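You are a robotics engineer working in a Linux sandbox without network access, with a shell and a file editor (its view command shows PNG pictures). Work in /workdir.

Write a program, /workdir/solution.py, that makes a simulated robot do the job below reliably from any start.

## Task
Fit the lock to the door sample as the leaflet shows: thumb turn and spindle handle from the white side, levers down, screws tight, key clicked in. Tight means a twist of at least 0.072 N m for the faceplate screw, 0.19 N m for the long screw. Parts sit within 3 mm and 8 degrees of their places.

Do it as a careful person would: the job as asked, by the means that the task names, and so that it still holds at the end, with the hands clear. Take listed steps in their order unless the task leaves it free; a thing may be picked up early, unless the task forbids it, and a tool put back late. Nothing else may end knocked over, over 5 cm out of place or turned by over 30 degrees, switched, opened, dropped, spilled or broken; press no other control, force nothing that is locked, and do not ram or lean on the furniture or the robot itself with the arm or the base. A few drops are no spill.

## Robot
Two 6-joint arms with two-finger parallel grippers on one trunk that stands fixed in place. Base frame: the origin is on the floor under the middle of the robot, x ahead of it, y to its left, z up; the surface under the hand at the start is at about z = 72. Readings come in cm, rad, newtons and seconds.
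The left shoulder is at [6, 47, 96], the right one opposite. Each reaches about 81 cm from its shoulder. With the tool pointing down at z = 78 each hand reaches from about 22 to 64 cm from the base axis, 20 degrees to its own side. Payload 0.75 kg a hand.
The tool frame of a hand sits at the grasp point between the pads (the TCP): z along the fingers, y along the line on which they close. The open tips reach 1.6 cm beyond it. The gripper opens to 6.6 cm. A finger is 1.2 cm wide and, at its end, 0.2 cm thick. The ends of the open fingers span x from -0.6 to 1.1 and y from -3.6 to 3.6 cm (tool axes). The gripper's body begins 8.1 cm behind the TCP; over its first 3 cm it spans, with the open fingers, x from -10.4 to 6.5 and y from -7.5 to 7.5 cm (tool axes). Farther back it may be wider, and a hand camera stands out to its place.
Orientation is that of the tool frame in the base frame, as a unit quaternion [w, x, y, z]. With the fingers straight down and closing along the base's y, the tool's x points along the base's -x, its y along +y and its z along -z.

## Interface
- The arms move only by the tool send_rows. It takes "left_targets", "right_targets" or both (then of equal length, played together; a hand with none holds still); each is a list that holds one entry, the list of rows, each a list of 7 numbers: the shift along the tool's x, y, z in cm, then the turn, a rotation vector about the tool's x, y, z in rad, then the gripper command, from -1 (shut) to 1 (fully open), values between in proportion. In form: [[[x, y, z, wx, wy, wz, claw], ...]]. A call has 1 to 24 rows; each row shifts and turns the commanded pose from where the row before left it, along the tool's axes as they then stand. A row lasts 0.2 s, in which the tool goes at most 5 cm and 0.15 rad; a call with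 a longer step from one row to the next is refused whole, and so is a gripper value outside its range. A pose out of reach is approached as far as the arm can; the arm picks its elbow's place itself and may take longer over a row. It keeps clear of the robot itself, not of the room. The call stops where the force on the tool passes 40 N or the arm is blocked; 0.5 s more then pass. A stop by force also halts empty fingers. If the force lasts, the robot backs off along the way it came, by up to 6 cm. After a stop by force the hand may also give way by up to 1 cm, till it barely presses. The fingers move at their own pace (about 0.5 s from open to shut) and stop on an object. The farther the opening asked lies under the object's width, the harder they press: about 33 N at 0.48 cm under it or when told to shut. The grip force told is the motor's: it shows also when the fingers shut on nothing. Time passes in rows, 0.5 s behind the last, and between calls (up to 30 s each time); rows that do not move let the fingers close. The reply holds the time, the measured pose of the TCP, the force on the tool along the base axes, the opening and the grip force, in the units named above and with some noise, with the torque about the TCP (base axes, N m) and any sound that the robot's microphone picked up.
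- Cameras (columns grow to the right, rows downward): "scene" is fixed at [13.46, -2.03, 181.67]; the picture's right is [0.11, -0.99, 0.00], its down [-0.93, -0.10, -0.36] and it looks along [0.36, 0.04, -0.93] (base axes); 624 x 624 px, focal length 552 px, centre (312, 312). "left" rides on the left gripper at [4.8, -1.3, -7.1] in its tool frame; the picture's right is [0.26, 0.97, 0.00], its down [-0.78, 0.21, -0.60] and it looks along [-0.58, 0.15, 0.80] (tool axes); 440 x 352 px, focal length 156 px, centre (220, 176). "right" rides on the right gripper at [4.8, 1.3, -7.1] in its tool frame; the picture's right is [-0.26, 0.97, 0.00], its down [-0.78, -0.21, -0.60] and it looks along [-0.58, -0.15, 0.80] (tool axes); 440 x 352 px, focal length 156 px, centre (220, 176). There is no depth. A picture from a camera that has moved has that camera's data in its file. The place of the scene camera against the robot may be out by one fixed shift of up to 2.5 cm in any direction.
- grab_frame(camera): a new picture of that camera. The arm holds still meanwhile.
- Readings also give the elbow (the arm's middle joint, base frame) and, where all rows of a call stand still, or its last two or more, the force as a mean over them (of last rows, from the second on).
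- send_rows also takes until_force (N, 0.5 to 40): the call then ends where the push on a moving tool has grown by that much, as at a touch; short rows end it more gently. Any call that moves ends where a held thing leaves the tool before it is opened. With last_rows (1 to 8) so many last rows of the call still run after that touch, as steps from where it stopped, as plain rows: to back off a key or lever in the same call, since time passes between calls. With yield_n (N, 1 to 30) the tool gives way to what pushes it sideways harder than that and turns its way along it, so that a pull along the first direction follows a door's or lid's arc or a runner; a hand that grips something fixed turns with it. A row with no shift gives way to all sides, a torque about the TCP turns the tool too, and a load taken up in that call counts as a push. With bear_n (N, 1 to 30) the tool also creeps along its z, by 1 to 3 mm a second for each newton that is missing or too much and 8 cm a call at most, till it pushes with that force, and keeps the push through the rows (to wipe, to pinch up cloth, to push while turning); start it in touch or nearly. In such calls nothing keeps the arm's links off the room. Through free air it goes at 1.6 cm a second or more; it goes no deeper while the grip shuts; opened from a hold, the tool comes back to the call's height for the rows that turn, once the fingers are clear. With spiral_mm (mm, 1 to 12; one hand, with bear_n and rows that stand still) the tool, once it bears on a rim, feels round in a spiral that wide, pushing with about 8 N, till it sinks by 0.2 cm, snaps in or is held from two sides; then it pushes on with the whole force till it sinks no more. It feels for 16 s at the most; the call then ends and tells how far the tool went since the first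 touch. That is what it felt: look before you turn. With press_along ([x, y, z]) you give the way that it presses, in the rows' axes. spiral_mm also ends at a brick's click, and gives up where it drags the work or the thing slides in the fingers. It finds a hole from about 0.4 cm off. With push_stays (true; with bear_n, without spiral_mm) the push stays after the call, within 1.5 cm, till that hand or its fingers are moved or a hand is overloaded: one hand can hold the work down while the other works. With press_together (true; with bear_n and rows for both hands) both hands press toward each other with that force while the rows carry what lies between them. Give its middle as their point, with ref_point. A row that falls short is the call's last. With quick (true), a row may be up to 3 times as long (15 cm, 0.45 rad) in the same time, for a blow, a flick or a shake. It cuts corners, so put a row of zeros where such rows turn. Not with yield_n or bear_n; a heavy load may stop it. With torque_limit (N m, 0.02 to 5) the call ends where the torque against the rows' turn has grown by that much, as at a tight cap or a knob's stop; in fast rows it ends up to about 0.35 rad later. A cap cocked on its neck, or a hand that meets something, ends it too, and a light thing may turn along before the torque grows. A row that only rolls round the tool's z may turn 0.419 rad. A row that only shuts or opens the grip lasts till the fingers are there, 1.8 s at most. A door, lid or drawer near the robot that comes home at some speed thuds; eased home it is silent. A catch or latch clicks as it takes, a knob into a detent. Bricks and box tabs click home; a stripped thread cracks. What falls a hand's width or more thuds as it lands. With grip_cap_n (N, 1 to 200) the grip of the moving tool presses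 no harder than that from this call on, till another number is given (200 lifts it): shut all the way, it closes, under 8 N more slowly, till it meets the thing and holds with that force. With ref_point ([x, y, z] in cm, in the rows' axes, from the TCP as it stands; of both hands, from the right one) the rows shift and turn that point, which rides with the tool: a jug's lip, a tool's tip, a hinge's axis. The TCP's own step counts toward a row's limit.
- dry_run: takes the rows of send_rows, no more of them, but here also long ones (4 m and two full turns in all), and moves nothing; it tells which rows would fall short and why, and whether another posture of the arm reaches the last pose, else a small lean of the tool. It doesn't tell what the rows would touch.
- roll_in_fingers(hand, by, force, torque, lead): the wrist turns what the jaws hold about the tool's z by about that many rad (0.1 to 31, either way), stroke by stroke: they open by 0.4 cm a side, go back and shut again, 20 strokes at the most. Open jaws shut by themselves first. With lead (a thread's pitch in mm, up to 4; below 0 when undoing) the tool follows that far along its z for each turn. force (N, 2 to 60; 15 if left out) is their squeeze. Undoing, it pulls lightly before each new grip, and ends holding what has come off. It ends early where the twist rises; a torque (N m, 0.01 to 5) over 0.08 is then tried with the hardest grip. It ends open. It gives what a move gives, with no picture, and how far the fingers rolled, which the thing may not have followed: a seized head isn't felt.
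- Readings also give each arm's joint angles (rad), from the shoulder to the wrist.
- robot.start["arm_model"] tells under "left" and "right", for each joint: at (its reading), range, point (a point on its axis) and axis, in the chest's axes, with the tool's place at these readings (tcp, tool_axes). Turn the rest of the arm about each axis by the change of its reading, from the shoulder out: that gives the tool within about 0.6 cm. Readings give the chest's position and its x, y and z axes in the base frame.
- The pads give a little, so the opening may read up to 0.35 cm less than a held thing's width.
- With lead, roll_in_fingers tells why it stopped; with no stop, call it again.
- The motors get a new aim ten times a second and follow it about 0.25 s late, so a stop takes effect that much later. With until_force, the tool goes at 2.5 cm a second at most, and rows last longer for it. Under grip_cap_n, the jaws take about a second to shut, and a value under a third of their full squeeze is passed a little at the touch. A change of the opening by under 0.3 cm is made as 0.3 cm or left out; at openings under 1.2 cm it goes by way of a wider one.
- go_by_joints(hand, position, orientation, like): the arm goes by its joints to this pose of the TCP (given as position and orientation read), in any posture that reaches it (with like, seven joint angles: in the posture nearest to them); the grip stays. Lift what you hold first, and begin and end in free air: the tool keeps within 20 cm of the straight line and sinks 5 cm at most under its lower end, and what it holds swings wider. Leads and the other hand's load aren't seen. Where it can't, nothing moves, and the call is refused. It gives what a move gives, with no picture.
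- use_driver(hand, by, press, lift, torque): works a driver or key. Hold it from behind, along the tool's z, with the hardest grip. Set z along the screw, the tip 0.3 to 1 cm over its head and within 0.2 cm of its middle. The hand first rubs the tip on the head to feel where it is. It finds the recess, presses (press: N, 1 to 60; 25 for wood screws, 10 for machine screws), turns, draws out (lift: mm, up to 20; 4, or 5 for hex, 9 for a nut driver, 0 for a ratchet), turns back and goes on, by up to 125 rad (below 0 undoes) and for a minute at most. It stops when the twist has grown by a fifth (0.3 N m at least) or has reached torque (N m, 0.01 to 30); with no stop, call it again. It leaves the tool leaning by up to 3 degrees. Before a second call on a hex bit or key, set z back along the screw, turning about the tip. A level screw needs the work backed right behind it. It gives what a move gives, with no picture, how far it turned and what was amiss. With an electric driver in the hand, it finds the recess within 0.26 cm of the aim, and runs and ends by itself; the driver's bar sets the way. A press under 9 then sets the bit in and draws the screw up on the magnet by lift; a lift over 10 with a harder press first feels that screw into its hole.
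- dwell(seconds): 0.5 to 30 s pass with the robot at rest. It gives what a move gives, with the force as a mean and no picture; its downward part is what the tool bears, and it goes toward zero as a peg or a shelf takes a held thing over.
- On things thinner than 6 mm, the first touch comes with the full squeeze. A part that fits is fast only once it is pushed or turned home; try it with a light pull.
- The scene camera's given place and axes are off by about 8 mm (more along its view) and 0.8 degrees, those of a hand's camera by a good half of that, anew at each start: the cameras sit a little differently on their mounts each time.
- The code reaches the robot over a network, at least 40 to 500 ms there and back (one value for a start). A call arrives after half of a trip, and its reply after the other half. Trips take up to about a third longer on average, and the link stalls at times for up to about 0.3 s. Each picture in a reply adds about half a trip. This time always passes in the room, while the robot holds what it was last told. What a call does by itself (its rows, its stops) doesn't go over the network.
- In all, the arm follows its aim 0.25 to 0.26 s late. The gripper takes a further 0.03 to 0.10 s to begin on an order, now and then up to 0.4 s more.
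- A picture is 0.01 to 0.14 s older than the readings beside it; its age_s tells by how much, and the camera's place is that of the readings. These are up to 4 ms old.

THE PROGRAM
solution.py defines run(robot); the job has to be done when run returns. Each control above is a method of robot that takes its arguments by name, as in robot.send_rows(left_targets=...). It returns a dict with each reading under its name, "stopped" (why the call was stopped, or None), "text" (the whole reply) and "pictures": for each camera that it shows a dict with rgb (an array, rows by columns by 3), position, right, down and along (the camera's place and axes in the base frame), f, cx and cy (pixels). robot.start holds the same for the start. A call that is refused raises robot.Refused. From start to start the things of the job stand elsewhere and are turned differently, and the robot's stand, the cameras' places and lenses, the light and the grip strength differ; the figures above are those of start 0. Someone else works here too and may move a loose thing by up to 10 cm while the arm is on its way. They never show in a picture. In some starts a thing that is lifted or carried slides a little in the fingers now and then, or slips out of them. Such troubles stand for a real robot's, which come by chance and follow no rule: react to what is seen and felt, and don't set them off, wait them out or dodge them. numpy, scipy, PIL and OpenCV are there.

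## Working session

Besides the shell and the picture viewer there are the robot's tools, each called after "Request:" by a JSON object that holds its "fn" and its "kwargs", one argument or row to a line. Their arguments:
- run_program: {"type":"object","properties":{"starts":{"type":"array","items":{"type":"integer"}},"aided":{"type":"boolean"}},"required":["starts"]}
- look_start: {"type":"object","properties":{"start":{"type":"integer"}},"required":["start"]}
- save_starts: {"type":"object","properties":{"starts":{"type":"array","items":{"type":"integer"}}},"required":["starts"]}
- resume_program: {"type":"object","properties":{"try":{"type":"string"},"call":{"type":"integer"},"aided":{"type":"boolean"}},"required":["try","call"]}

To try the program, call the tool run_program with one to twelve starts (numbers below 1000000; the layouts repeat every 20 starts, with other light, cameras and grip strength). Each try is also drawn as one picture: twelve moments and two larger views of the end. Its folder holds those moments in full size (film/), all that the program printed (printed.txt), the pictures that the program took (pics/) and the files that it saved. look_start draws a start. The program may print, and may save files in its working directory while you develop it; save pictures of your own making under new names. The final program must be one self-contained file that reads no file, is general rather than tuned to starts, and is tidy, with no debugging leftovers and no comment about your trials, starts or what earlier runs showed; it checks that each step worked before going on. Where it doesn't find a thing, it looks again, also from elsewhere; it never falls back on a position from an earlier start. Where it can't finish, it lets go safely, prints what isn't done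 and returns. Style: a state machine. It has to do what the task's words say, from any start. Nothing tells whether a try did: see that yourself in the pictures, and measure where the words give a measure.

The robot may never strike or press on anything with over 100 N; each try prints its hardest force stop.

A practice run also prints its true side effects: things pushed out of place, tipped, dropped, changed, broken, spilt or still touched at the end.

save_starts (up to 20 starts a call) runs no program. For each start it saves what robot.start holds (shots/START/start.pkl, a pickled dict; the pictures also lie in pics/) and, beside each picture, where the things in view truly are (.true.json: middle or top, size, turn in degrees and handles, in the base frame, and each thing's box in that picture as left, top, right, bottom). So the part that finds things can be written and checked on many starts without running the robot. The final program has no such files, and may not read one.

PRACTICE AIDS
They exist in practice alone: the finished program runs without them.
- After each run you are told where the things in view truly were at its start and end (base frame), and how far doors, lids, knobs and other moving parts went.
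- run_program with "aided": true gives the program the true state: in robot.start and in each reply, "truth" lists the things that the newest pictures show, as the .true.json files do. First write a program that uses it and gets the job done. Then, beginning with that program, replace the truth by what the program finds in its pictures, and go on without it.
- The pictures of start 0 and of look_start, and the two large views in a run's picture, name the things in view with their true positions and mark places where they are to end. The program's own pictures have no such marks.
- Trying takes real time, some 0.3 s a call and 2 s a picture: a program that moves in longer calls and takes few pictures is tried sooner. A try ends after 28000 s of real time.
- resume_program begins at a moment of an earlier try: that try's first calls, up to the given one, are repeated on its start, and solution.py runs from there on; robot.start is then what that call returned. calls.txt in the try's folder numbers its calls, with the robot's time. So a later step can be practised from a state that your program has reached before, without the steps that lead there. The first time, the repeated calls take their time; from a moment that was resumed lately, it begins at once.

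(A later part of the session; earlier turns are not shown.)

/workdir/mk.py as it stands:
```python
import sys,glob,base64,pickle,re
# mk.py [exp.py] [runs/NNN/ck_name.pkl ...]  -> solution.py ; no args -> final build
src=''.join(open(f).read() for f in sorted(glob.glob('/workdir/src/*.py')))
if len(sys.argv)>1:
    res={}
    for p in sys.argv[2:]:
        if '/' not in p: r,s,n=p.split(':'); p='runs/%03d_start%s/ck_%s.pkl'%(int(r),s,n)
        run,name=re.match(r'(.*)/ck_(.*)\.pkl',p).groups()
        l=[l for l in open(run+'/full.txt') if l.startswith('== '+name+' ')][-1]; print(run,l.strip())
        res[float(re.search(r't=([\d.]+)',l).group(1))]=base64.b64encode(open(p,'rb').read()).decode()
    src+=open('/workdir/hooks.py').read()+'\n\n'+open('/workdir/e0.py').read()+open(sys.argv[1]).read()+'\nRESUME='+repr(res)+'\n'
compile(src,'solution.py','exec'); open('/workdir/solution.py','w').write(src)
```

```bash
cd /workdir; python3 mk.py e9.py; cat hooks.py e0.py
```

```text
# ---------------- development hooks ----------------
import pickle, io, os, time, traceback, base64
np.set_printoptions(precision=2, suppress=True, linewidth=170)
DEV = dict(fits=[], calls=0, clock=0, truth={}, shots=[], log=[], pics=[], verbose=False)


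_print = print
def print(*a):
    with open('full.txt', 'a') as f: _print(*a, file=f)
    if str(a[0]).startswith(('Could not', 'Not done', 'The lock is')): _print('c%d' % DEV['calls'], ' '.join(map(str, a))[:130])
def brief(*a): print(*a); _print(*a)


class Counted:
    def __init__(s, robot): s._r = robot; s.start = robot.start; s.Refused = robot.Refused
    def __getattr__(s, n):
        f = getattr(s._r, n)
        def g(**k):
            r = f(**k); DEV['calls'] += 1; DEV['clock'] = r.get('clock', DEV.get('clock'))
            for t in r.get('truth') or []: DEV['truth'][t['name']] = t
            if r.get('truth'): DEV['last'] = r['truth']
            if n != 'grab_frame':
                extra = [l for l in r['text'].split('\n') if not l.startswith(('left_', 'right_', 'clock', 'chest', 'truth', 'stops so far', 'left joints allow', 'right joints allow'))]
                if extra: print('  [%d] %s' % (DEV['calls'], ' | '.join(extra)[:400]))
            return r
        return g


class Pk(pickle.Pickler):
    def persistent_id(s, o):
        if isinstance(o, Counted): return 'robot'
        if isinstance(o, type) and globals().get(o.__name__) is o and o.__module__ == __name__: return o.__name__
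    def reducer_override(s, o):
        if type(o).__module__ == __name__ and not isinstance(o, type) and hasattr(o, '__dict__') and not callable(o):
            return object.__new__, (type(o),), o.__dict__
        return NotImplemented


def unpickle(data, robot=None):
    u = pickle.Unpickler(io.BytesIO(data)); u.persistent_load = lambda n: robot if n == 'robot' else globals()[n]
    return u.load()


def checkpoint(job, name):
    keep, job.pictures = job.pictures, []
    with open('ck_%s.pkl' % name, 'wb') as f: Pk(f).dump(dict(job=job, calls=DEV['calls'], truth=DEV['truth'], random=RANDOM.bit_generator.state))
    job.pictures = keep
    print('== %s  call %d  t=%s  cpu %.0f' % (name, DEV['calls'], DEV.get('clock'), time.process_time()))


def fmt(step): return '[%s | %s]' % (' '.join('%.2f' % v for v in step[:3]), ' '.join('%.1f' % v for v in np.degrees(step[3:])))


def draw(picture, shape, where, solids, label):
    S = Sighting(picture, shape, where, solids); H, W = picture.free.shape; px = S.pixels
    box = (0, 0, W, H) if len(px) < 3 else (max(0, int(px[:, 0].min()) - 20), max(0, int(px[:, 1].min()) - 20), min(W, int(px[:, 0].max()) + 20), min(H, int(px[:, 1].max()) + 20))
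    s = min(440 / (box[2] - box[0]), 330 / (box[3] - box[1]))
    im = cv2.resize(picture.rgb.astype(np.uint8)[box[1]:box[3], box[0]:box[2]], None, fx=s, fy=s, interpolation=cv2.INTER_CUBIC)
    if len(px) >= 3:
        o, c = S.measure(2)
        for (u, v), oo, cc in zip(px, o, c):
            cv2.circle(im, (int(((u - box[0] + .5) * s - .5) * 8), int(((v - box[1] + .5) * s - .5) * 8)), 6, (0, 255, 0) if abs(oo) < .8 and cc > .4 else (255, 0, 255), -1, cv2.LINE_AA, 3)
    cv2.putText(im, label, (3, 14), 0, .45, (0, 0, 0), 3); cv2.putText(im, label, (3, 14), 0, .45, (255, 255, 0), 1)
    return im


_fit, _sight = Scene.fit, Scene.sight
def _kept_fit(self, views, thing, *a):
    r = _fit(self, views, thing, *a); DEV['fits'].append(r); return r
def _logged_sight(self, views, thing):
    DEV['fits'] = []; guess = thing.pose; solids = [self.solids(without=[thing]) + arm.other.solids() for arm in views]; tools = [arm.tool.pose for arm in views]
    seen = _sight(self, views, thing); F = DEV['fits']
    wide = len(F) > 1 and F[1][0].support > F[0][0].support + .07; fit, _, spread = F[int(wide)]
    step = fit.steps(guess); n = len(DEV['shots']); chi = np.sqrt(step @ np.linalg.solve(spread, step))
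    if DEV.get('fitlog', False) or wide or not seen or chi > 5:
        print('  fit%d c%d %s %s %.2f/%.0f %s chi %.1f%s%s' % (n, DEV['calls'], ''.join(arm.name[0] for arm in views), thing.name, fit.support, fit.extent, fmt(step[:6]), chi, ' SHIFT(%.2f)' % F[0][0].support if wide else '', '' if seen else ' UNSEEN'))
    os.makedirs('fits', exist_ok=True)
    for i, (arm, picture) in enumerate(views.items()):
        cv2.imwrite('fits/%03d.jpg' % (n + i), draw(picture, thing.shape, fit.poses[i], solids[i], '%d %s %s %.2f' % (n + i, arm.name[0], thing.name, fit.support))[:, :, ::-1], [1, 90]); DEV['shots'].append(n + i)
        DEV['pics'].append(dict(n=n + i, group=n, f=picture.f, rgb=cv2.imencode('.png', picture.rgb.astype(np.uint8))[1] if DEV.get('keep', True) else None, free=np.packbits(picture.free), camera=picture.camera.copy(), name=thing.name, guess=guess, spread=spread, pose=fit.poses[i], support=fit.support, solids=solids[i], arm=arm.name, tool=tools[i]))
    return seen
Scene.fit, Scene.sight = _kept_fit, _logged_sight


def snap(arm, name):
    cv2.imwrite('%s.png' % name, arm.look().rgb.astype(np.uint8)[:, :, ::-1])


def true_pose(name):
    T = DEV['truth']; t = T[name]; c = np.array(t['centre'], float); R = turn(Z * (t['yaw'] + 90) * DEG)
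    if name == 'lock cylinder':
        R = turn(Z * (T['cylinder rest']['yaw'] + 90) * DEG); return pose(c + R @ [.5, -1.45, 0], R)
    if name == 'door key': return pose(c + R @ [0, .15, 0], R)
    if name == 'spindle handle': return pose(c, turn(Z * t['yaw'] * DEG) @ turn(-Y * np.pi / 2)) @ pose((0, 1, 4.95))
    if name == 'socket handle': return pose(c, turn(Z * (t['yaw'] + 180) * DEG) @ turn(Y * np.pi / 2)) @ pose((0, -2.8, 4.95))
    c[2] = {'mortise lock': 80.3, 'electric cross screwdriver': 72.6, 'screw stand': 76.5}.get(name, 72)
    return pose(c, R)


_run, _steps, _Job = run, steps, Job
def steps(job):
    def wrap(state, f):
        def g():
            if state.name == DEV.get('stop'): raise SystemExit
            if getattr(job, 'at', None) != state.name: job.at = state.name; checkpoint(job, state.name)
            f()
        return g
    S = list(_steps(job).items()); first = [s.name for s, _ in S].index(DEV.get('first', 'FIND_DOOR'))
    return {s: wrap(s, f) for s, f in S[first:]}


def run(robot):
    global Job
    robot = Counted(robot)
    for t in robot.start.get('truth') or []: DEV['truth'][t['name']] = t
    try:
        if RESUME:
            saved = unpickle(base64.b64decode(RESUME[min(RESUME, key=lambda t: abs(t - robot.start['clock']))]), robot); job = saved['job']; DEV['calls'] = saved['calls']; DEV['truth'] = saved['truth']; reshape(job); DEV['first'] = job.at
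            RANDOM.bit_generator.state = saved['random']
        else:
            job = Job(robot)
        def once(robot):
            global Job
            Job = _Job; return job
        DEV['job'] = job; develop(job); Job = once; _run(robot); checkpoint(job, 'END')
    except SystemExit: pass
    except Exception:
        Job = _Job
        if 'job' in locals(): checkpoint(job, 'fail')
        print(traceback.format_exc()); brief('CRASH', ' > '.join(f.name for f in traceback.extract_tb(__import__('sys').exc_info()[2]) if len(f.name) > 3)[-200:], traceback.format_exc().split('\n')[-2])
    finally:
        pickle.dump(DEV['pics'], open('fits.pkl', 'wb')); pickle.dump(DEV['log'], open('log.pkl', 'wb'))
        print('cpu %.0f rss %d' % (time.process_time(), __import__('resource').getrusage(0).ru_maxrss // 1000))


_follow = Arm.follow
def _logged_follow(self, targets, *a, **k):
    before = self.joints; r = _follow(self, targets, *a, **k)
    if DEV['verbose']:
        f = lambda v: ' '.join('%5.1f' % x for x in v * 1e3)
        print('   c%d want %s | got %s | lag %s' % (DEV['calls'], f(self.target - before), f(self.joints - before), f(self.aim - self.joints)))
    return r
Arm.follow = _logged_follow

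_haul = Arm.haul
def _h(self, goal, *a, **k):
    if self.load is None or self.load.name != 'door sample': return _haul(self, goal, *a, **k)
    L = []; DEV['each'] = lambda arm: L.append('%s~%.0f/F%.0f' % (np.round(difference(goal, arm.tool.pose)[:3], 1).tolist(), np.linalg.norm(arm.command[:3, 3] - arm.measured[:3, 3]), np.linalg.norm(arm.force)))
    try: return _haul(self, goal, *a, **k)
    finally: DEV['each'] = None; print(' hauling', ' '.join(L).replace(', ', ','))
Arm.haul = _h


_read = Arm.read
def _r(self, reply):
    self.force = np.array(reply.get(self.name + "_mean force", reply[self.name + "_contact_force"])); return _read(self, reply)
Arm.read = _r
DEV['last'] = []
def T(*words):
    return [(t['centre'], t.get('yaw'), t.get('tilt')) for t in DEV['last'] if any(w in t['name'] for w in words)]

def zoom(arm, point, name, r=40):
    p = arm.look(); u, v = p.project(np.asarray(point))[0].astype(int); u, v = np.clip(u, r, 440 - r), np.clip(v, r, 352 - r)
    im = cv2.resize(p.rgb[v - r:v + r, u - r:u + r].astype(np.uint8), (400, 400), interpolation=cv2.INTER_CUBIC)
    cv2.imwrite('%s.png' % name, im[:, :, ::-1])

def reshape(job):
    class R: start = {**job.robot.start, 'pictures': {a.name: a.lens for a in job.scene.arms}}
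    keep = dict(DEV); sight, Scene.sight = Scene.sight, lambda *a: None; new = Job(R); Scene.sight = sight
    for a, b in zip(job.scene.frames, new.scene.frames):
        if isinstance(a, Thing):
            for k in ('shape', 'grasps', 'weight', 'centre', 'stances'):
                if hasattr(b, k): setattr(a, k, getattr(b, k))
    for k, v in new.__dict__.items(): job.__dict__.setdefault(k, v)
    job.scene.__dict__.setdefault('snapped', False)
    job.door.shape = door_shape(job.lock.parent is job.door)

def logged(cls, name, after):
    f = getattr(cls, name)
    def g(self, *a, **k):
        r = f(self, *a, **k)
        try: t = after(self, r, *a)
        except Exception as e: t = ' HOOK %s %r' % (name, e)
        if t: print(t)
        return r
    setattr(cls, name, g)

def desc(tool):
    a = tool[:3, 2]; return '%.0f/%.0f%s' % (np.degrees(np.arctan2(a[1], a[0])), np.degrees(np.arcsin(-a[2])), 'u' if tool[2, 0] > 0 else 'd')

logged(Arm, 'haul', lambda s, r, *a, **k: ' haul left %.2f' % r)
logged(Handling, 'take', lambda s, r, arm, part, grasp, q: ' took %s %s w%.2f %s q%s' % (arm.name[0], part.name, arm.opening, desc(arm.tool.pose), arm.joints.round(1)))
_follow2 = Arm.follow
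def _f2(self, targets, pace=4.0, **k):
    before = DEV['course'].miss() if pace < .1 else None; r = _follow2(self, targets, pace, **k)
    if pace < .1: c = DEV['course']; print(' enter', before + [0, 0, c.entry], c.miss() + [0, 0, c.entry], desc(self.tool.pose))
    return r
Arm.follow = _f2
logged(Course, '__init__', lambda s, r, *a, **k: DEV.update(course=s))
logged(Job, 'stir', lambda s, r, c, *a: ' stirred %s -> %s' % (a[0], c.miss()))
logged(Bench, 'see', lambda s, r, arms, *t: t[-1] is s.lock and s.lock.parent is s.door and len(t) == 2 and ' lock at %s' % fmt(difference(s.lock.local, pose(DOOR_TOP * Z))))
def quiet(arm, *words):
    arm.look(); return T(*words)
_lean2 = Arm.lean
def _l2(self, goal, way, force=np.zeros(3)):
    r = _lean2(self, goal, way, force)
    if DEV.get('each'): DEV['each'](self)
    if DEV.get('course') and self.load is DEV['course'].part:
        m = DEV['course'].miss(); DEV.setdefault('trail', []).append('%.2f@%.0f(%.0f,%.0f)' % (-m[2], np.linalg.norm(force), 10 * m[0], 10 * m[1]))
    return r
Arm.lean = _l2
def trailed(name):
    f = getattr(Job, name)
    def g(self, course, *a, **k):
        DEV['trail'] = []
        try: return f(self, course, *a, **k)
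        finally: print(' ' + name, ' '.join(DEV['trail']))
    setattr(Job, name, g)
trailed('slide'); trailed('press'); trailed('draw_bit')
def _tr(self, *a):
    Exception.__init__(self, *a); print(' TROUBLE c%d' % DEV['calls'], *a, '<', ' '.join(f.name for f in traceback.extract_stack()[-2::-1] if len(f.name) > 3 and f.name[0] not in '_<')[:70])
Trouble.__init__ = _tr
logged(Job, 'oversee', lambda s, r, *a: not r and ' BLIND')
logged(Job, 'note', lambda s, r, t, w, *a: ' noted %s %s %.0f' % (t.name, w[:3, 3].round(1), np.degrees(heading(w))))
logged(Job, 'shift_door', lambda s, r, v: ' shifted %s -> %s' % (v[:2], s.door.pose[:2, 3]))
logged(Job, 'squeeze', lambda s, r, c: ' squeezed %s' % c.miss())
logged(Job, 'regain', lambda s, r, a: ' regain %s' % r)
logged(Job, 'fit_level', lambda s, r, a, c, *x, **k: ' final %s' % c.miss())
logged(Job, 'send_home', lambda s, r, c, *a: ' seat %s %s' % (c.miss(), [t[0] for t in T(c.part.name.split()[0], 'door s')]))
```

Request:
{"fn": "run_program", "kwargs": {
  "starts": [520,540]
}}

```text
start 520: the program ran to its end; ended at 1614 s after 778 calls; force stops 0; side effects: none; picture: runs/149_start520/film.png
truly, at the start (base frame, cm): mortise lock middle [51.9, 18.2, 77.5], turned -72.0 degrees; lock cylinder middle [58.0, 41.4, 74.5], turned -154.0 degrees; spindle handle middle [43.4, 37.2, 72.9], turned 12.0 degrees; socket handle middle [35.9, -19.5, 72.9], turned 26.0 degrees; door key middle [68.4, -18.6, 74.4], turned -98.0 degrees; long screw middle [51.1, -40.8, 75.4], turned -57.0 degrees; door sample middle [52.0, 0.0, 81.2], turned -90.0 degrees; lock holder middle [51.9, 18.2, 74.0], turned -72.0 degrees; screw stand middle [49.0, -37.5, 74.2], turned -57.0 degrees; electric cross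 screwdriver middle [68.3, -35.5, 87.9], turned -77.0 degrees
truly, at the end (base frame, cm): mortise lock middle [50.1, 0.1, 87.7], turned -90.0 degrees; lock cylinder middle [46.1, 1.8, 85.4], turned -92.0 degrees; spindle handle middle [53.6, 2.1, 80.5], turned -100.0 degrees; socket handle middle [53.5, -5.6, 80.5], turned 0.0 degrees; door key middle [46.6, -3.0, 85.5], turned -159.0 degrees; faceplate screw middle [40.0, 0.2, 89.7], turned -133.0 degrees; faceplate screw middle [60.2, 0.1, 89.7], turned -41.0 degrees; long screw middle [44.9, 0.2, 88.0], turned -91.0 degrees; screw stand middle [49.0, -37.4, 74.2], turned -58.0 degrees; electric cross screwdriver middle [68.3, -35.7, 87.9], turned -85.0 degrees; way bar (green end pushed in: it drives in; red: o middle [67.9, -35.7, 82.8], slid to 0.5 (shut -0.5, open 0.5); cylinder rest middle [58.5, 40.4, 73.0], turned -87.0 degrees; lock holder middle [51.8, 18.3, 74.0], turned -72.0 degrees
truly, parts that move: way bar (green end pushed in: it drives in; red: o slides from -5 (shut) to 5 (open) mm: 5 at the start, 5 to 5 on the way, 5 at the end; electric cross screwdriver shaft turns from 0 (shut) to 360 (open) degrees: -0 at the start, -6788.5 to -0 on the way, -6788.5 at the end
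c778 The lock is fitted.

start 540: the program ran to its end; ended at 1387 s after 748 calls; force stops 0; side effects: none; picture: runs/149_start540/film.png
truly, at the start (base frame, cm): mortise lock middle [51.9, 18.2, 77.5], turned -72.0 degrees; lock cylinder middle [58.0, 41.4, 74.5], turned -154.0 degrees; spindle handle middle [43.4, 37.2, 72.9], turned 12.0 degrees; socket handle middle [35.9, -19.5, 72.9], turned 26.0 degrees; door key middle [68.4, -18.6, 74.4], turned -98.0 degrees; door sample middle [52.0, 0.0, 81.2], turned -90.0 degrees; lock holder middle [51.9, 18.2, 74.0], turned -72.0 degrees
truly, at the end (base frame, cm): mortise lock middle [50.2, 0.1, 87.7], turned -90.0 degrees; lock cylinder middle [46.2, 1.7, 85.4], turned -91.0 degrees; spindle handle middle [53.7, 2.0, 80.5], turned -89.0 degrees; socket handle middle [53.6, -5.6, 80.5], turned 1.0 degrees; door key middle [46.7, -3.2, 85.5], turned -123.0 degrees; faceplate screw middle [40.1, 0.0, 89.7], turned -105.0 degrees; faceplate screw middle [60.3, 0.1, 89.7], turned -28.0 degrees; long screw middle [45.0, 0.0, 88.0], turned -90.0 degrees; screw stand middle [48.9, -37.4, 74.2], turned -57.0 degrees; electric cross screwdriver middle [68.3, -35.5, 87.9], turned -87.0 degrees; way bar (green end pushed in: it drives in; red: o middle [67.9, -35.5, 82.8], slid to 0.5 (shut -0.5, open 0.5); cylinder rest middle [58.5, 40.4, 73.0], turned -87.0 degrees
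truly, parts that move: way bar (green end pushed in: it drives in; red: o slides from -5 (shut) to 5 (open) mm: 5 at the start, 5 to 5 on the way, 5 at the end; electric cross screwdriver shaft turns from 0 (shut) to 360 (open) degrees: -0 at the start, -6815.9 to -0 on the way, -6815.9 at the end
c748 The lock is fitted.
```

```bash
cd /workdir; for d in runs/14[5-9]_* runs/13[01]_* runs/12[5-9]_*; do [ -f $d/full.txt ] && { echo "#$d"; grep -E "(took . (spindle|socket) handle)|((spindle|socket) handle.*(SHIFT|UNSEEN))|TROUBLE.*(handle|left the tool)|regain" $d/full.txt | cut -c1-125 | sed 's/ q\[.*//; s/ handle//' | tr '\n' ';'; echo; }; done 2>/dev/null | cut -c1-900
```

```text
#runs/145_start402
  fit229 c575 l spindle 0.47/158 [4.04 6.22 0.06 | 0.0 -0.0 0.4] chi 6.6 SHIFT(0.02);  fit230 c579 l spindle 0.58/277 [-0.02 1.44 -0.03 | 0.0 -0.2 -0.1] chi 1.6 SHIFT(0.37); took l spindle w1.81 -52/90d; took r spindle w1.59 96/30u; took l spindle w1.66 -84/13u;  fit247 c628 lr spindle 0.66/253 [-0.07 0.56 -0.01 | 4.2 -0.6 -0.4] chi 2.5 SHIFT(0.31); took r socket w1.81 -143/90u; took l socket w1.70 -105/35u; took r socket w1.66 19/15u;  fit285 c747 rl spindle 0.66/48 [-0.00 -0.11 0.00 | 0.8 -0.1 -0.0] chi 0.5 SHIFT(0.59);  fit298 c760 l spindle 0.62/112 [0.03 0.22 -0.03 | -0.9 0.0 0.6] chi 1.0 SHIFT(0.51);
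#runs/145_start403
 took l spindle w1.82 171/90u; took r spindle w1.62 112/26u; took l spindle w1.68 -94/16u; took r socket w1.82 -38/90d; took l socket w1.62 -100/37u; took r socket w1.74 113/18u;  fit279 c670 rl spindle 0.60/36 [0.01 -0.16 0.01 | 0.4 0.0 1.2] chi 0.7 SHIFT(0.51);
#runs/145_start408
 took l spindle w1.82 -140/90u; took r spindle w1.57 109/29u; took l spindle w1.65 -73/16u;  fit213 c533 lr spindle 0.75/265 [0.06 0.33 0.21 | 0.6 -1.4 2.0] chi 1.6 SHIFT(0.58);  fit229 c562 r socket 0.51/23 [0.33 4.04 0.03 | 0.0 -0.0 19.8] chi 5.0 SHIFT(0.05);  fit230 c566 r socket 0.06/145 [-0.04 -0.01 0.02 | 0.0 -0.0 0.1] chi 0.3 UNSEEN; TROUBLE c566 the socket is not where it was < clasp take pick fetch fit_level fit_socket;  fit233 c580 r socket 0.06/139 [0.01 -0.03 0.01 | 0.0 -0.0 0.9] chi 0.8 UNSEEN;  fit234 c582 r socket 0.06/153 [0.05 -0.03 -0.01 | 0.0 0.0 1.1] chi 1.0 UNSEEN; took r socket w1.78 -159/75u; took l socket w1.61 -111/15u;  fit255 c643 rl socket 0.79/199 [0.03 -0.03 -0.05 | 1.0 1.9 -1.6] chi 2.0 SHIFT(0.71);  fit257 c646 rl socket 0.81/198 [0.08 -0.27 0.14 | 2.3 1.0 -0.0] chi 1.1 SHIFT(0.73); took r socket w1.65 99/20u;  fit265 c659 rl socket 0.76/175 [-0.09 -0.45 0
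#runs/145_start410
 took l spindle w1.80 17/90d; took r spindle w1.66 109/19u; TROUBLE c539 stopped in row 6 (right hand): the held thing left the tool; the commanded pose is now the measured one < send ; took l spindle w1.80 175/90d; took r spindle w1.58 61/53u; took l spindle w1.68 -102/27u;  fit269 c631 lr spindle 0.77/281 [-0.20 0.22 -0.09 | 0.9 2.0 -2.9] chi 1.9 SHIFT(0.36); took r socket w1.80 45/89d; took l socket w1.61 -106/34u; took r socket w1.63 95/22u;
#runs/145_start411
 took l spindle w1.82 -51/90d; TROUBLE c477 stopped in row 7 (left hand): the held thing left the tool; the commanded pose is now the measured one < send f; took l spindle w1.80 -64/90d;  fit222 c534 rl spindle 0.73/355 [-0.23 -0.18 -0.13 | 2.9 -1.0 -2.6] chi 1.2 SHIFT(0.62); took r spindle w1.58 99/49u; took l spindle w1.78 -78/19u;  fit246 c592 lr spindle 0.64/130 [-0.08 -0.05 -0.02 | -1.1 0.2 -0.7] chi 0.9 SHIFT(0.49); took r socket w1.80 3/90d; took l socket w1.58 -86/43u; took r socket w1.70 90/10u;
#runs/145_start416
 regain True; regain True; took l spindle w1.81 -174/90u;  fit237 c644 rl spindle 0.81/350 [-0.04 -0.28 -0.07 | 2.1 0.5 -3.9] chi 1.0 SHIFT(0.73); took r spindle w1.59 118/23u;  fit243 c659 lr spindle 0.82/248 [-0.39 -0.29 -0.11 | 0.6 -1.0 -1.9] chi 1.4 SHIFT(0.70); took l spindle w1.70 -108/24u; took r socket w1.81 11/75d;  fit275 c764 lr socket 0.86/259 [-0.15 0.25 -0.22 | -4.1 -0.8 3.3] chi 1.4 SHIFT(0.67); took l socket w1.63 -81/23u; took r socket w1.66 90/24u;  fit300 c808 l spindle 0.78/95 [0.07 0.13 -0.02 | -0.2 -0.2 -1.5] chi 1.6 SHIFT(0.69); TROUBLE c840 the socket has not stayed home < fit_level fit_socket; took r socket w1.66 86/34u;  fit318 c871 rl spindle 0.00/0 [0.00 0.00 0.00 | 0.0 0.0 0.0] chi 0.0 UNSEEN;
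#runs/145_start418
 took l spindle w1.82 168/90u; took r spindle w1.62 89/26u; took l spindle w1.68 -43/29u; took r socket w1.79 -148/90u;  fit247 c603 lr socket 0.79/260 [-0.08 0.19 -0.17 | -3.5 0.1 2.2] chi 1.2 SHIFT(0.65); took l socket w1.60 -101/42u; took r socket w1.65 98/18u;
#runs/146_start400
 took l spindle w1.82 -156/90u; took r spindle w1.70 98/36u; took l spindle w1.63 -91/18u; took r socket w1.79 -20/90d; took l socket w1.59 -98/26u; took r socket w1.70 89/23u;
#runs/146_start401
 took l spindle w1.80 -61/90d; took r spindle w1.61 113/27u; took l spindle w1.66 -108/12u;  fit217 c522 lr spindle 0.77/107 [-0.04 0.24 0.15 | 0.2 0.6 -0.3] chi 1.2 SHIFT(0.36); took r socket w1.80 49/90d; took l socket w1.58 -115/32u; took r socket w1.68 78/16u;  fit243 c578 rl socket 0.80/201 [-0.17 -0.32 0.24 | 1.5 1.8 2.6] chi 1.6 SHIFT(0.59);
#runs/146_start404
 took l spindle w1.81 -149/89u;  fit199 c504 rl spindle 0.82/352 [-0.13 -0.22 -0.29 | 3.8 0.3 -2.7] chi 1.4 SHIFT(0.73); took r spindle w1.61 102/35u; took l spindle w1.67 -74/21u; took r socket w1.81 -145/89u; took l socket w1.60 -88/29u; took r socket w1.69 69/19u;  fit251 c652 rl spindle 0.67/45 [0.00 -0.24 0.01 | 0.0 0.1 1.7] chi 1.0 SHIFT(0.59);  fit253 c652 rl socket 0.70/175 [-0.19 -0.32 0.13 | 0.2 1.7 2.3] chi 1.6 SHIFT(0.38);
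#runs/146_start405
 took l spindle w1.82 -177/89u; took r spindle w1.56 102/35u; took l spindle w1.70 -99/18u; took r socket w1.82 22/74d; took l socket w1.63 -93/46u; took r socket w1.68 93/22u;  fit275 c651 rl spindle 0.72/45 [0.01 -0.20 0.01 | 0.2 0.1 1.0] chi 0.7 SHIFT(0.58);
#runs/146_start407
 regain True; took l spindle w1.80 -124/90u; took r spindle w1.58 110/29u; took l spindle w1.65 -68/13u; took r socket w1.80 40/90d; took l socket w1.80 -94/42u; took r socket w1.69 93/16u;
#runs/146_start409
 took l spindle w1.80 -100/90d; took r spindle w1.65 105/15u; took l spindle w1.69 -118/14u; took r socket w1.80 -150/90u; took l socket w1.61 -126/31u; took r socket w1.72 70/20u;
#runs/146_start412
 took l spindle w1.82 -153/89u; took r spindle w1.60 98/32u; took l spindle w1.71 -76/12u; took r socket w1.82 150/90u; took l socket w1.57 -111/30u; took r socket w1.68 71/14u;
#runs/149_start520
 took l spindle w1.81 -90/90u; took r spindle w1.58 82/33u; took l spindle w1.65 -80/11u;  fit259 c567 lr spindle 0.72/154 [-0.02 0.11 0.12 | -1.9 0.5 0.0] chi 0.7 SHIFT(0.63); took r socket w1.81 -171/90u; took l socket w1.58 -115/18u; took r socket w1.69 66/14u;
#runs/149_start540
 took l spindle w1.80 -178/90u; took r spindle w1.57 89/37u; took l spindle w1.68 -107/17u; took r socket w1.80 43/90d; took l socket w1.59 -94/37u; took r socket w1.68 73/20u;
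#runs/131_start304
 TROUBLE c112 stopped in row 24 (left hand): the held thing left the tool; the commanded pose is now the measured one < send ; took l spindle w1.81 -117/90u; took r spindle w1.59 100/32u; took l spindle w1.70 -96/15u; took r socket w1.81 -22/90d; took l socket w1.59 -114/35u;  fit254 c634 rl socket 0.85/180 [-0.48 -0.06 0.03 | -0.6 -1.8 4.5] chi 1.4 SHIFT(0.77); took r socket w1.66 44/4u;  fit277 c683 r spindle 0.00/0 [0.00 0.00 0.00 | 0.0 0.0 0.0] chi 0.0 UNSEEN;  fit278 c683 r socket 0.72/64 [0.12 -0.25 0.20 | 1.6 -3.0 -2.5] chi 1.1 SHIFT(0.55); TROUBLE c683 the socket does not go home < fit_level fit_socket; regain True;  fit284 c708 rl spindle 0.69/34 [-0.00 0.25 -0.01 | 0.2 0.0 0.4] chi 0.7 SHIFT(0.50);  fit299 c741 r spindle 0.00/0 [0.00 0.00 0.00 | 0.0 0.0 0.0] chi 0.0 UNSEEN;  fit300 c741 r socket 0.72/62 [0.11 -0.24 0.31 | 3.1 0.6 -1.8] chi 0.9 SHIFT(0.56); TROUBLE c741 the sock
#runs/131_start306
 took l spindle w1.81 -71/90d; took r spindle w1.60 101/27u; took l spindle w1.68 -88/27u; took r socket w1.81 24/90d; TROUBLE c611 stopped in row 7 (right hand): the held thing left the tool; the commanded pose is now the measured one < send ;  fit262 c652 r socket 0.56/64 [1.00 6.52 0.21 | -14.6 -2.0 0.5] chi 7.1 SHIFT(0.06);  fit265 c665 r socket 0.36/89 [3.20 2.82 -0.41 | 0.9 0.2 3.5] chi 4.3 SHIFT(0.18) UNSEEN;  fit266 c667 r socket 0.40/87 [3.38 2.89 -0.43 | 1.1 0.4 3.8] chi 4.4 SHIFT(0.22) UNSEEN;
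#runs/131_start311
 took l spindle w1.80 -149/90u;  fit197 c465 rl spindle 0.80/352 [-0.05 -0.24 -0.28 | 3.3 0.6 -1.5] chi 1.2 SHIFT(0.69); took r spindle w1.60 106/39u; took l spindle w1.68 -103/12u;  fit221 c518 lr spindle 0.68/144 [-0.01 0.12 0.12 | -2.1 0.5 -0.1] chi 0.9 SHIFT(0.58); took r socket w1.80 -82/90d; took l socket w1.60 -98/38u; took r socket w1.68 77/10u;  fit260 c607 r spindle 0.00/0 [0.00 0.00 0.00 | 0.0 0.0 0.0] chi 0.0 UNSEEN;  fit261 c607 r socket 0.77/81 [0.00 -0.10 -0.03 | 0.2 0.3 -0.4] chi 0.7 SHIFT(0.62);
#runs/131_start312
 took l spindle w1.81 14/90d; took r spindle w1.63 103/30u; took l spindle w1.66 -96/24u; took r socket w1.81 66/89d; took l socket w1.55 -120/23u; took r socket w1.66 81/21u;  fit247 c582 rl spindle 0.69/26 [0.01 0.66 -0.03 | -0.7 -0.0 0.2] chi 1.4 SHIFT(0.61);  fit262 c619 r spindle 0.00/0 [0.00 0.00 0.00 | 0.0 0.0 0.0] chi 0.0 UNSEEN;  fit263 c619 r socket 0.71/55 [-0.00 -0.39 0.13 | 0.5 0.1 -0.8] chi 1.6 SHIFT(0.36);
#runs/131_start313
 took l spindle w1.82 -1/90d; took r spindle w1.61 103/32u; took l spindle w1.68 -70/16u; took r socket w1.82 -43/90d; took l socket w1.57 -102/36u; took r socket w1.68 35/12u;  fit278 c654 r spindle 0.00/0 [0.00 0.00 0.00 | 0.0 0.0 0.0] chi 0.0 UNSEEN; TROUBLE c654 the socket does not go home < fit_level fit_socket; regain True;  fit296 c687 l spindle 0.52/102 [0.04 -0.07 -0.01 | -3.0 1.0 -1.1] chi 2.1 SHIFT(0.44) UNSEEN;  fit298 c689 l spindle 0.58/103 [0.04 0.01 -0.01 | -0.3 -0.1 -1.4] chi 1.2 SHIFT(0.51);  fit300 c709 r spindle 0.00/0 [0.00 0.00 0.00 | 0.0 0.0 0.0] chi 0.0 UNSEEN; TROUBLE c717 the socket has not stayed home < fit_level fit_socket; took r socket w1.68 89/33u;  fit317 c746 rl spindle 0.00/0 [0.00 0.00 0.00 | 0.0 0.0 0.0] chi 0.0 UNSEEN;  fit326 c766 r spindle 0.00/0 [0.00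 0.00 0.00 | 0.0 0.0 0.0] chi 0.0 UNSEEN;  fit327 c766 r socket 0.81/52 [0.05 -0.09 0.04 | 0.6 0.3 
#runs/131_start315
 took l spindle w1.80 90/90u; took r spindle w1.62 85/31u;  fit207 c461 lr spindle 0.82/245 [-0.16 -0.11 0.18 | -1.4 -0.5 -3.6] chi 1.4 SHIFT(0.74); took l spindle w1.66 -83/29u;  fit231 c507 r socket 0.13/125 [1.14 1.49 0.04 | 0.0 -0.0 4.0] chi 3.9 UNSEEN;  fit232 c509 r socket 0.05/172 [-0.01 0.08 0.00 | 0.0 -0.0 -0.2] chi 0.2 UNSEEN; took r socket w1.80 140/90u; took l socket w1.62 -105/47u; took r socket w1.66 88/34u;  fit263 c585 rl socket 0.77/152 [-0.00 -0.43 0.08 | -3.7 -0.7 -0.6] chi 2.1 SHIFT(0.26);  fit269 c588 rl socket 0.77/160 [0.00 -0.01 -0.09 | -1.9 0.4 -0.2] chi 0.6 SHIFT(0.62);  fit276 c614 r spindle 0.00/0 [0.00 0.00 0.00 | 0.0 0.0 0.0] chi 0.0 UNSEEN;
#runs/131_start317
 took l spindle w1.81 -179/90u;  fit193 c477 rl spindle 0.79/345 [0.11 0.36 -0.08 | -1.1 2.3 -3.5] chi 2.8 SHIFT(0.55); took r spindle w1.63 86/49u; took l spindle w1.67 -131/23u; took r socket w1.80 7/90d; took l socket w1.58 -106/37u; took r socket w1.69 90/11u;  fit256 c634 r spindle 0.00/0 [0.00 0.00 0.00 | 0.0 0.0 0.0] chi 0.0 UNSEEN;  fit257 c634 r socket 0.72/52 [0.03 -0.14 -0.02 | -0.2 0.0 -1.2] chi 1.1 SHIFT(0.44);
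#runs/125_start153

#runs/126_start149

#runs/127_start153
```

```bash
cd /workdir; for d in runs/09[0-9]_* runs/1[0-4][0-9]_*; do [ -f $d/full.txt ] && grep -q "== FIND_DOOR" $d/full.txt && { n=$((n+1)); awk -v d=$d '/^== /{s=$2} /^ took/{t=$2" "$3" "$4} /TROUBLE.*left the tool/{printf "%s %s [%s] %s\n", d, s, t, $2; k=1} /^The lock is fitted/{ok=1} END{if(k) print "    ->", ok?"ok":"FAIL at " s}' $d/full.txt; }; done 2>/dev/null; echo $n whole runs
```

```text
runs/092_start135 SOCKET [r socket handle] c585
    -> ok
runs/093_start130 SPINDLE [l spindle handle] c497
    -> ok
runs/093_start138 SPINDLE [l spindle handle] c480
    -> ok
runs/099_start140 SPINDLE [l spindle handle] c494
    -> ok
runs/109_start143 SET_FAR [r far screw] c190
    -> FAIL at END
runs/109_start145 SET_FAR [r far screw] c227
    -> FAIL at END
runs/109_start149 SET_NEAR [r near screw] c152
    -> FAIL at END
runs/109_start150 LOCK [l lock w3.56] c114
    -> FAIL at END
runs/109_start153 SET_NEAR [r near screw] c164
    -> FAIL at END
runs/109_start155 LOCK [l lock w3.58] c110
runs/109_start155 CYLINDER [l cylinder w3.14] c388
runs/109_start155 SOCKET [r socket handle] c770
    -> ok
runs/109_start159 LOCK [l lock w3.57] c150
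runs/109_start159 CYLINDER [l cylinder w3.15] c425
    -> ok
runs/131_start304 LOCK [l lock w3.55] c112
    -> FAIL at END
runs/131_start306 SOCKET [r socket handle] c611
    -> FAIL at END
runs/145_start410 SPINDLE [r spindle handle] c539
    -> ok
runs/145_start411 SPINDLE [l spindle handle] c477
    -> ok
58 whole runs
```

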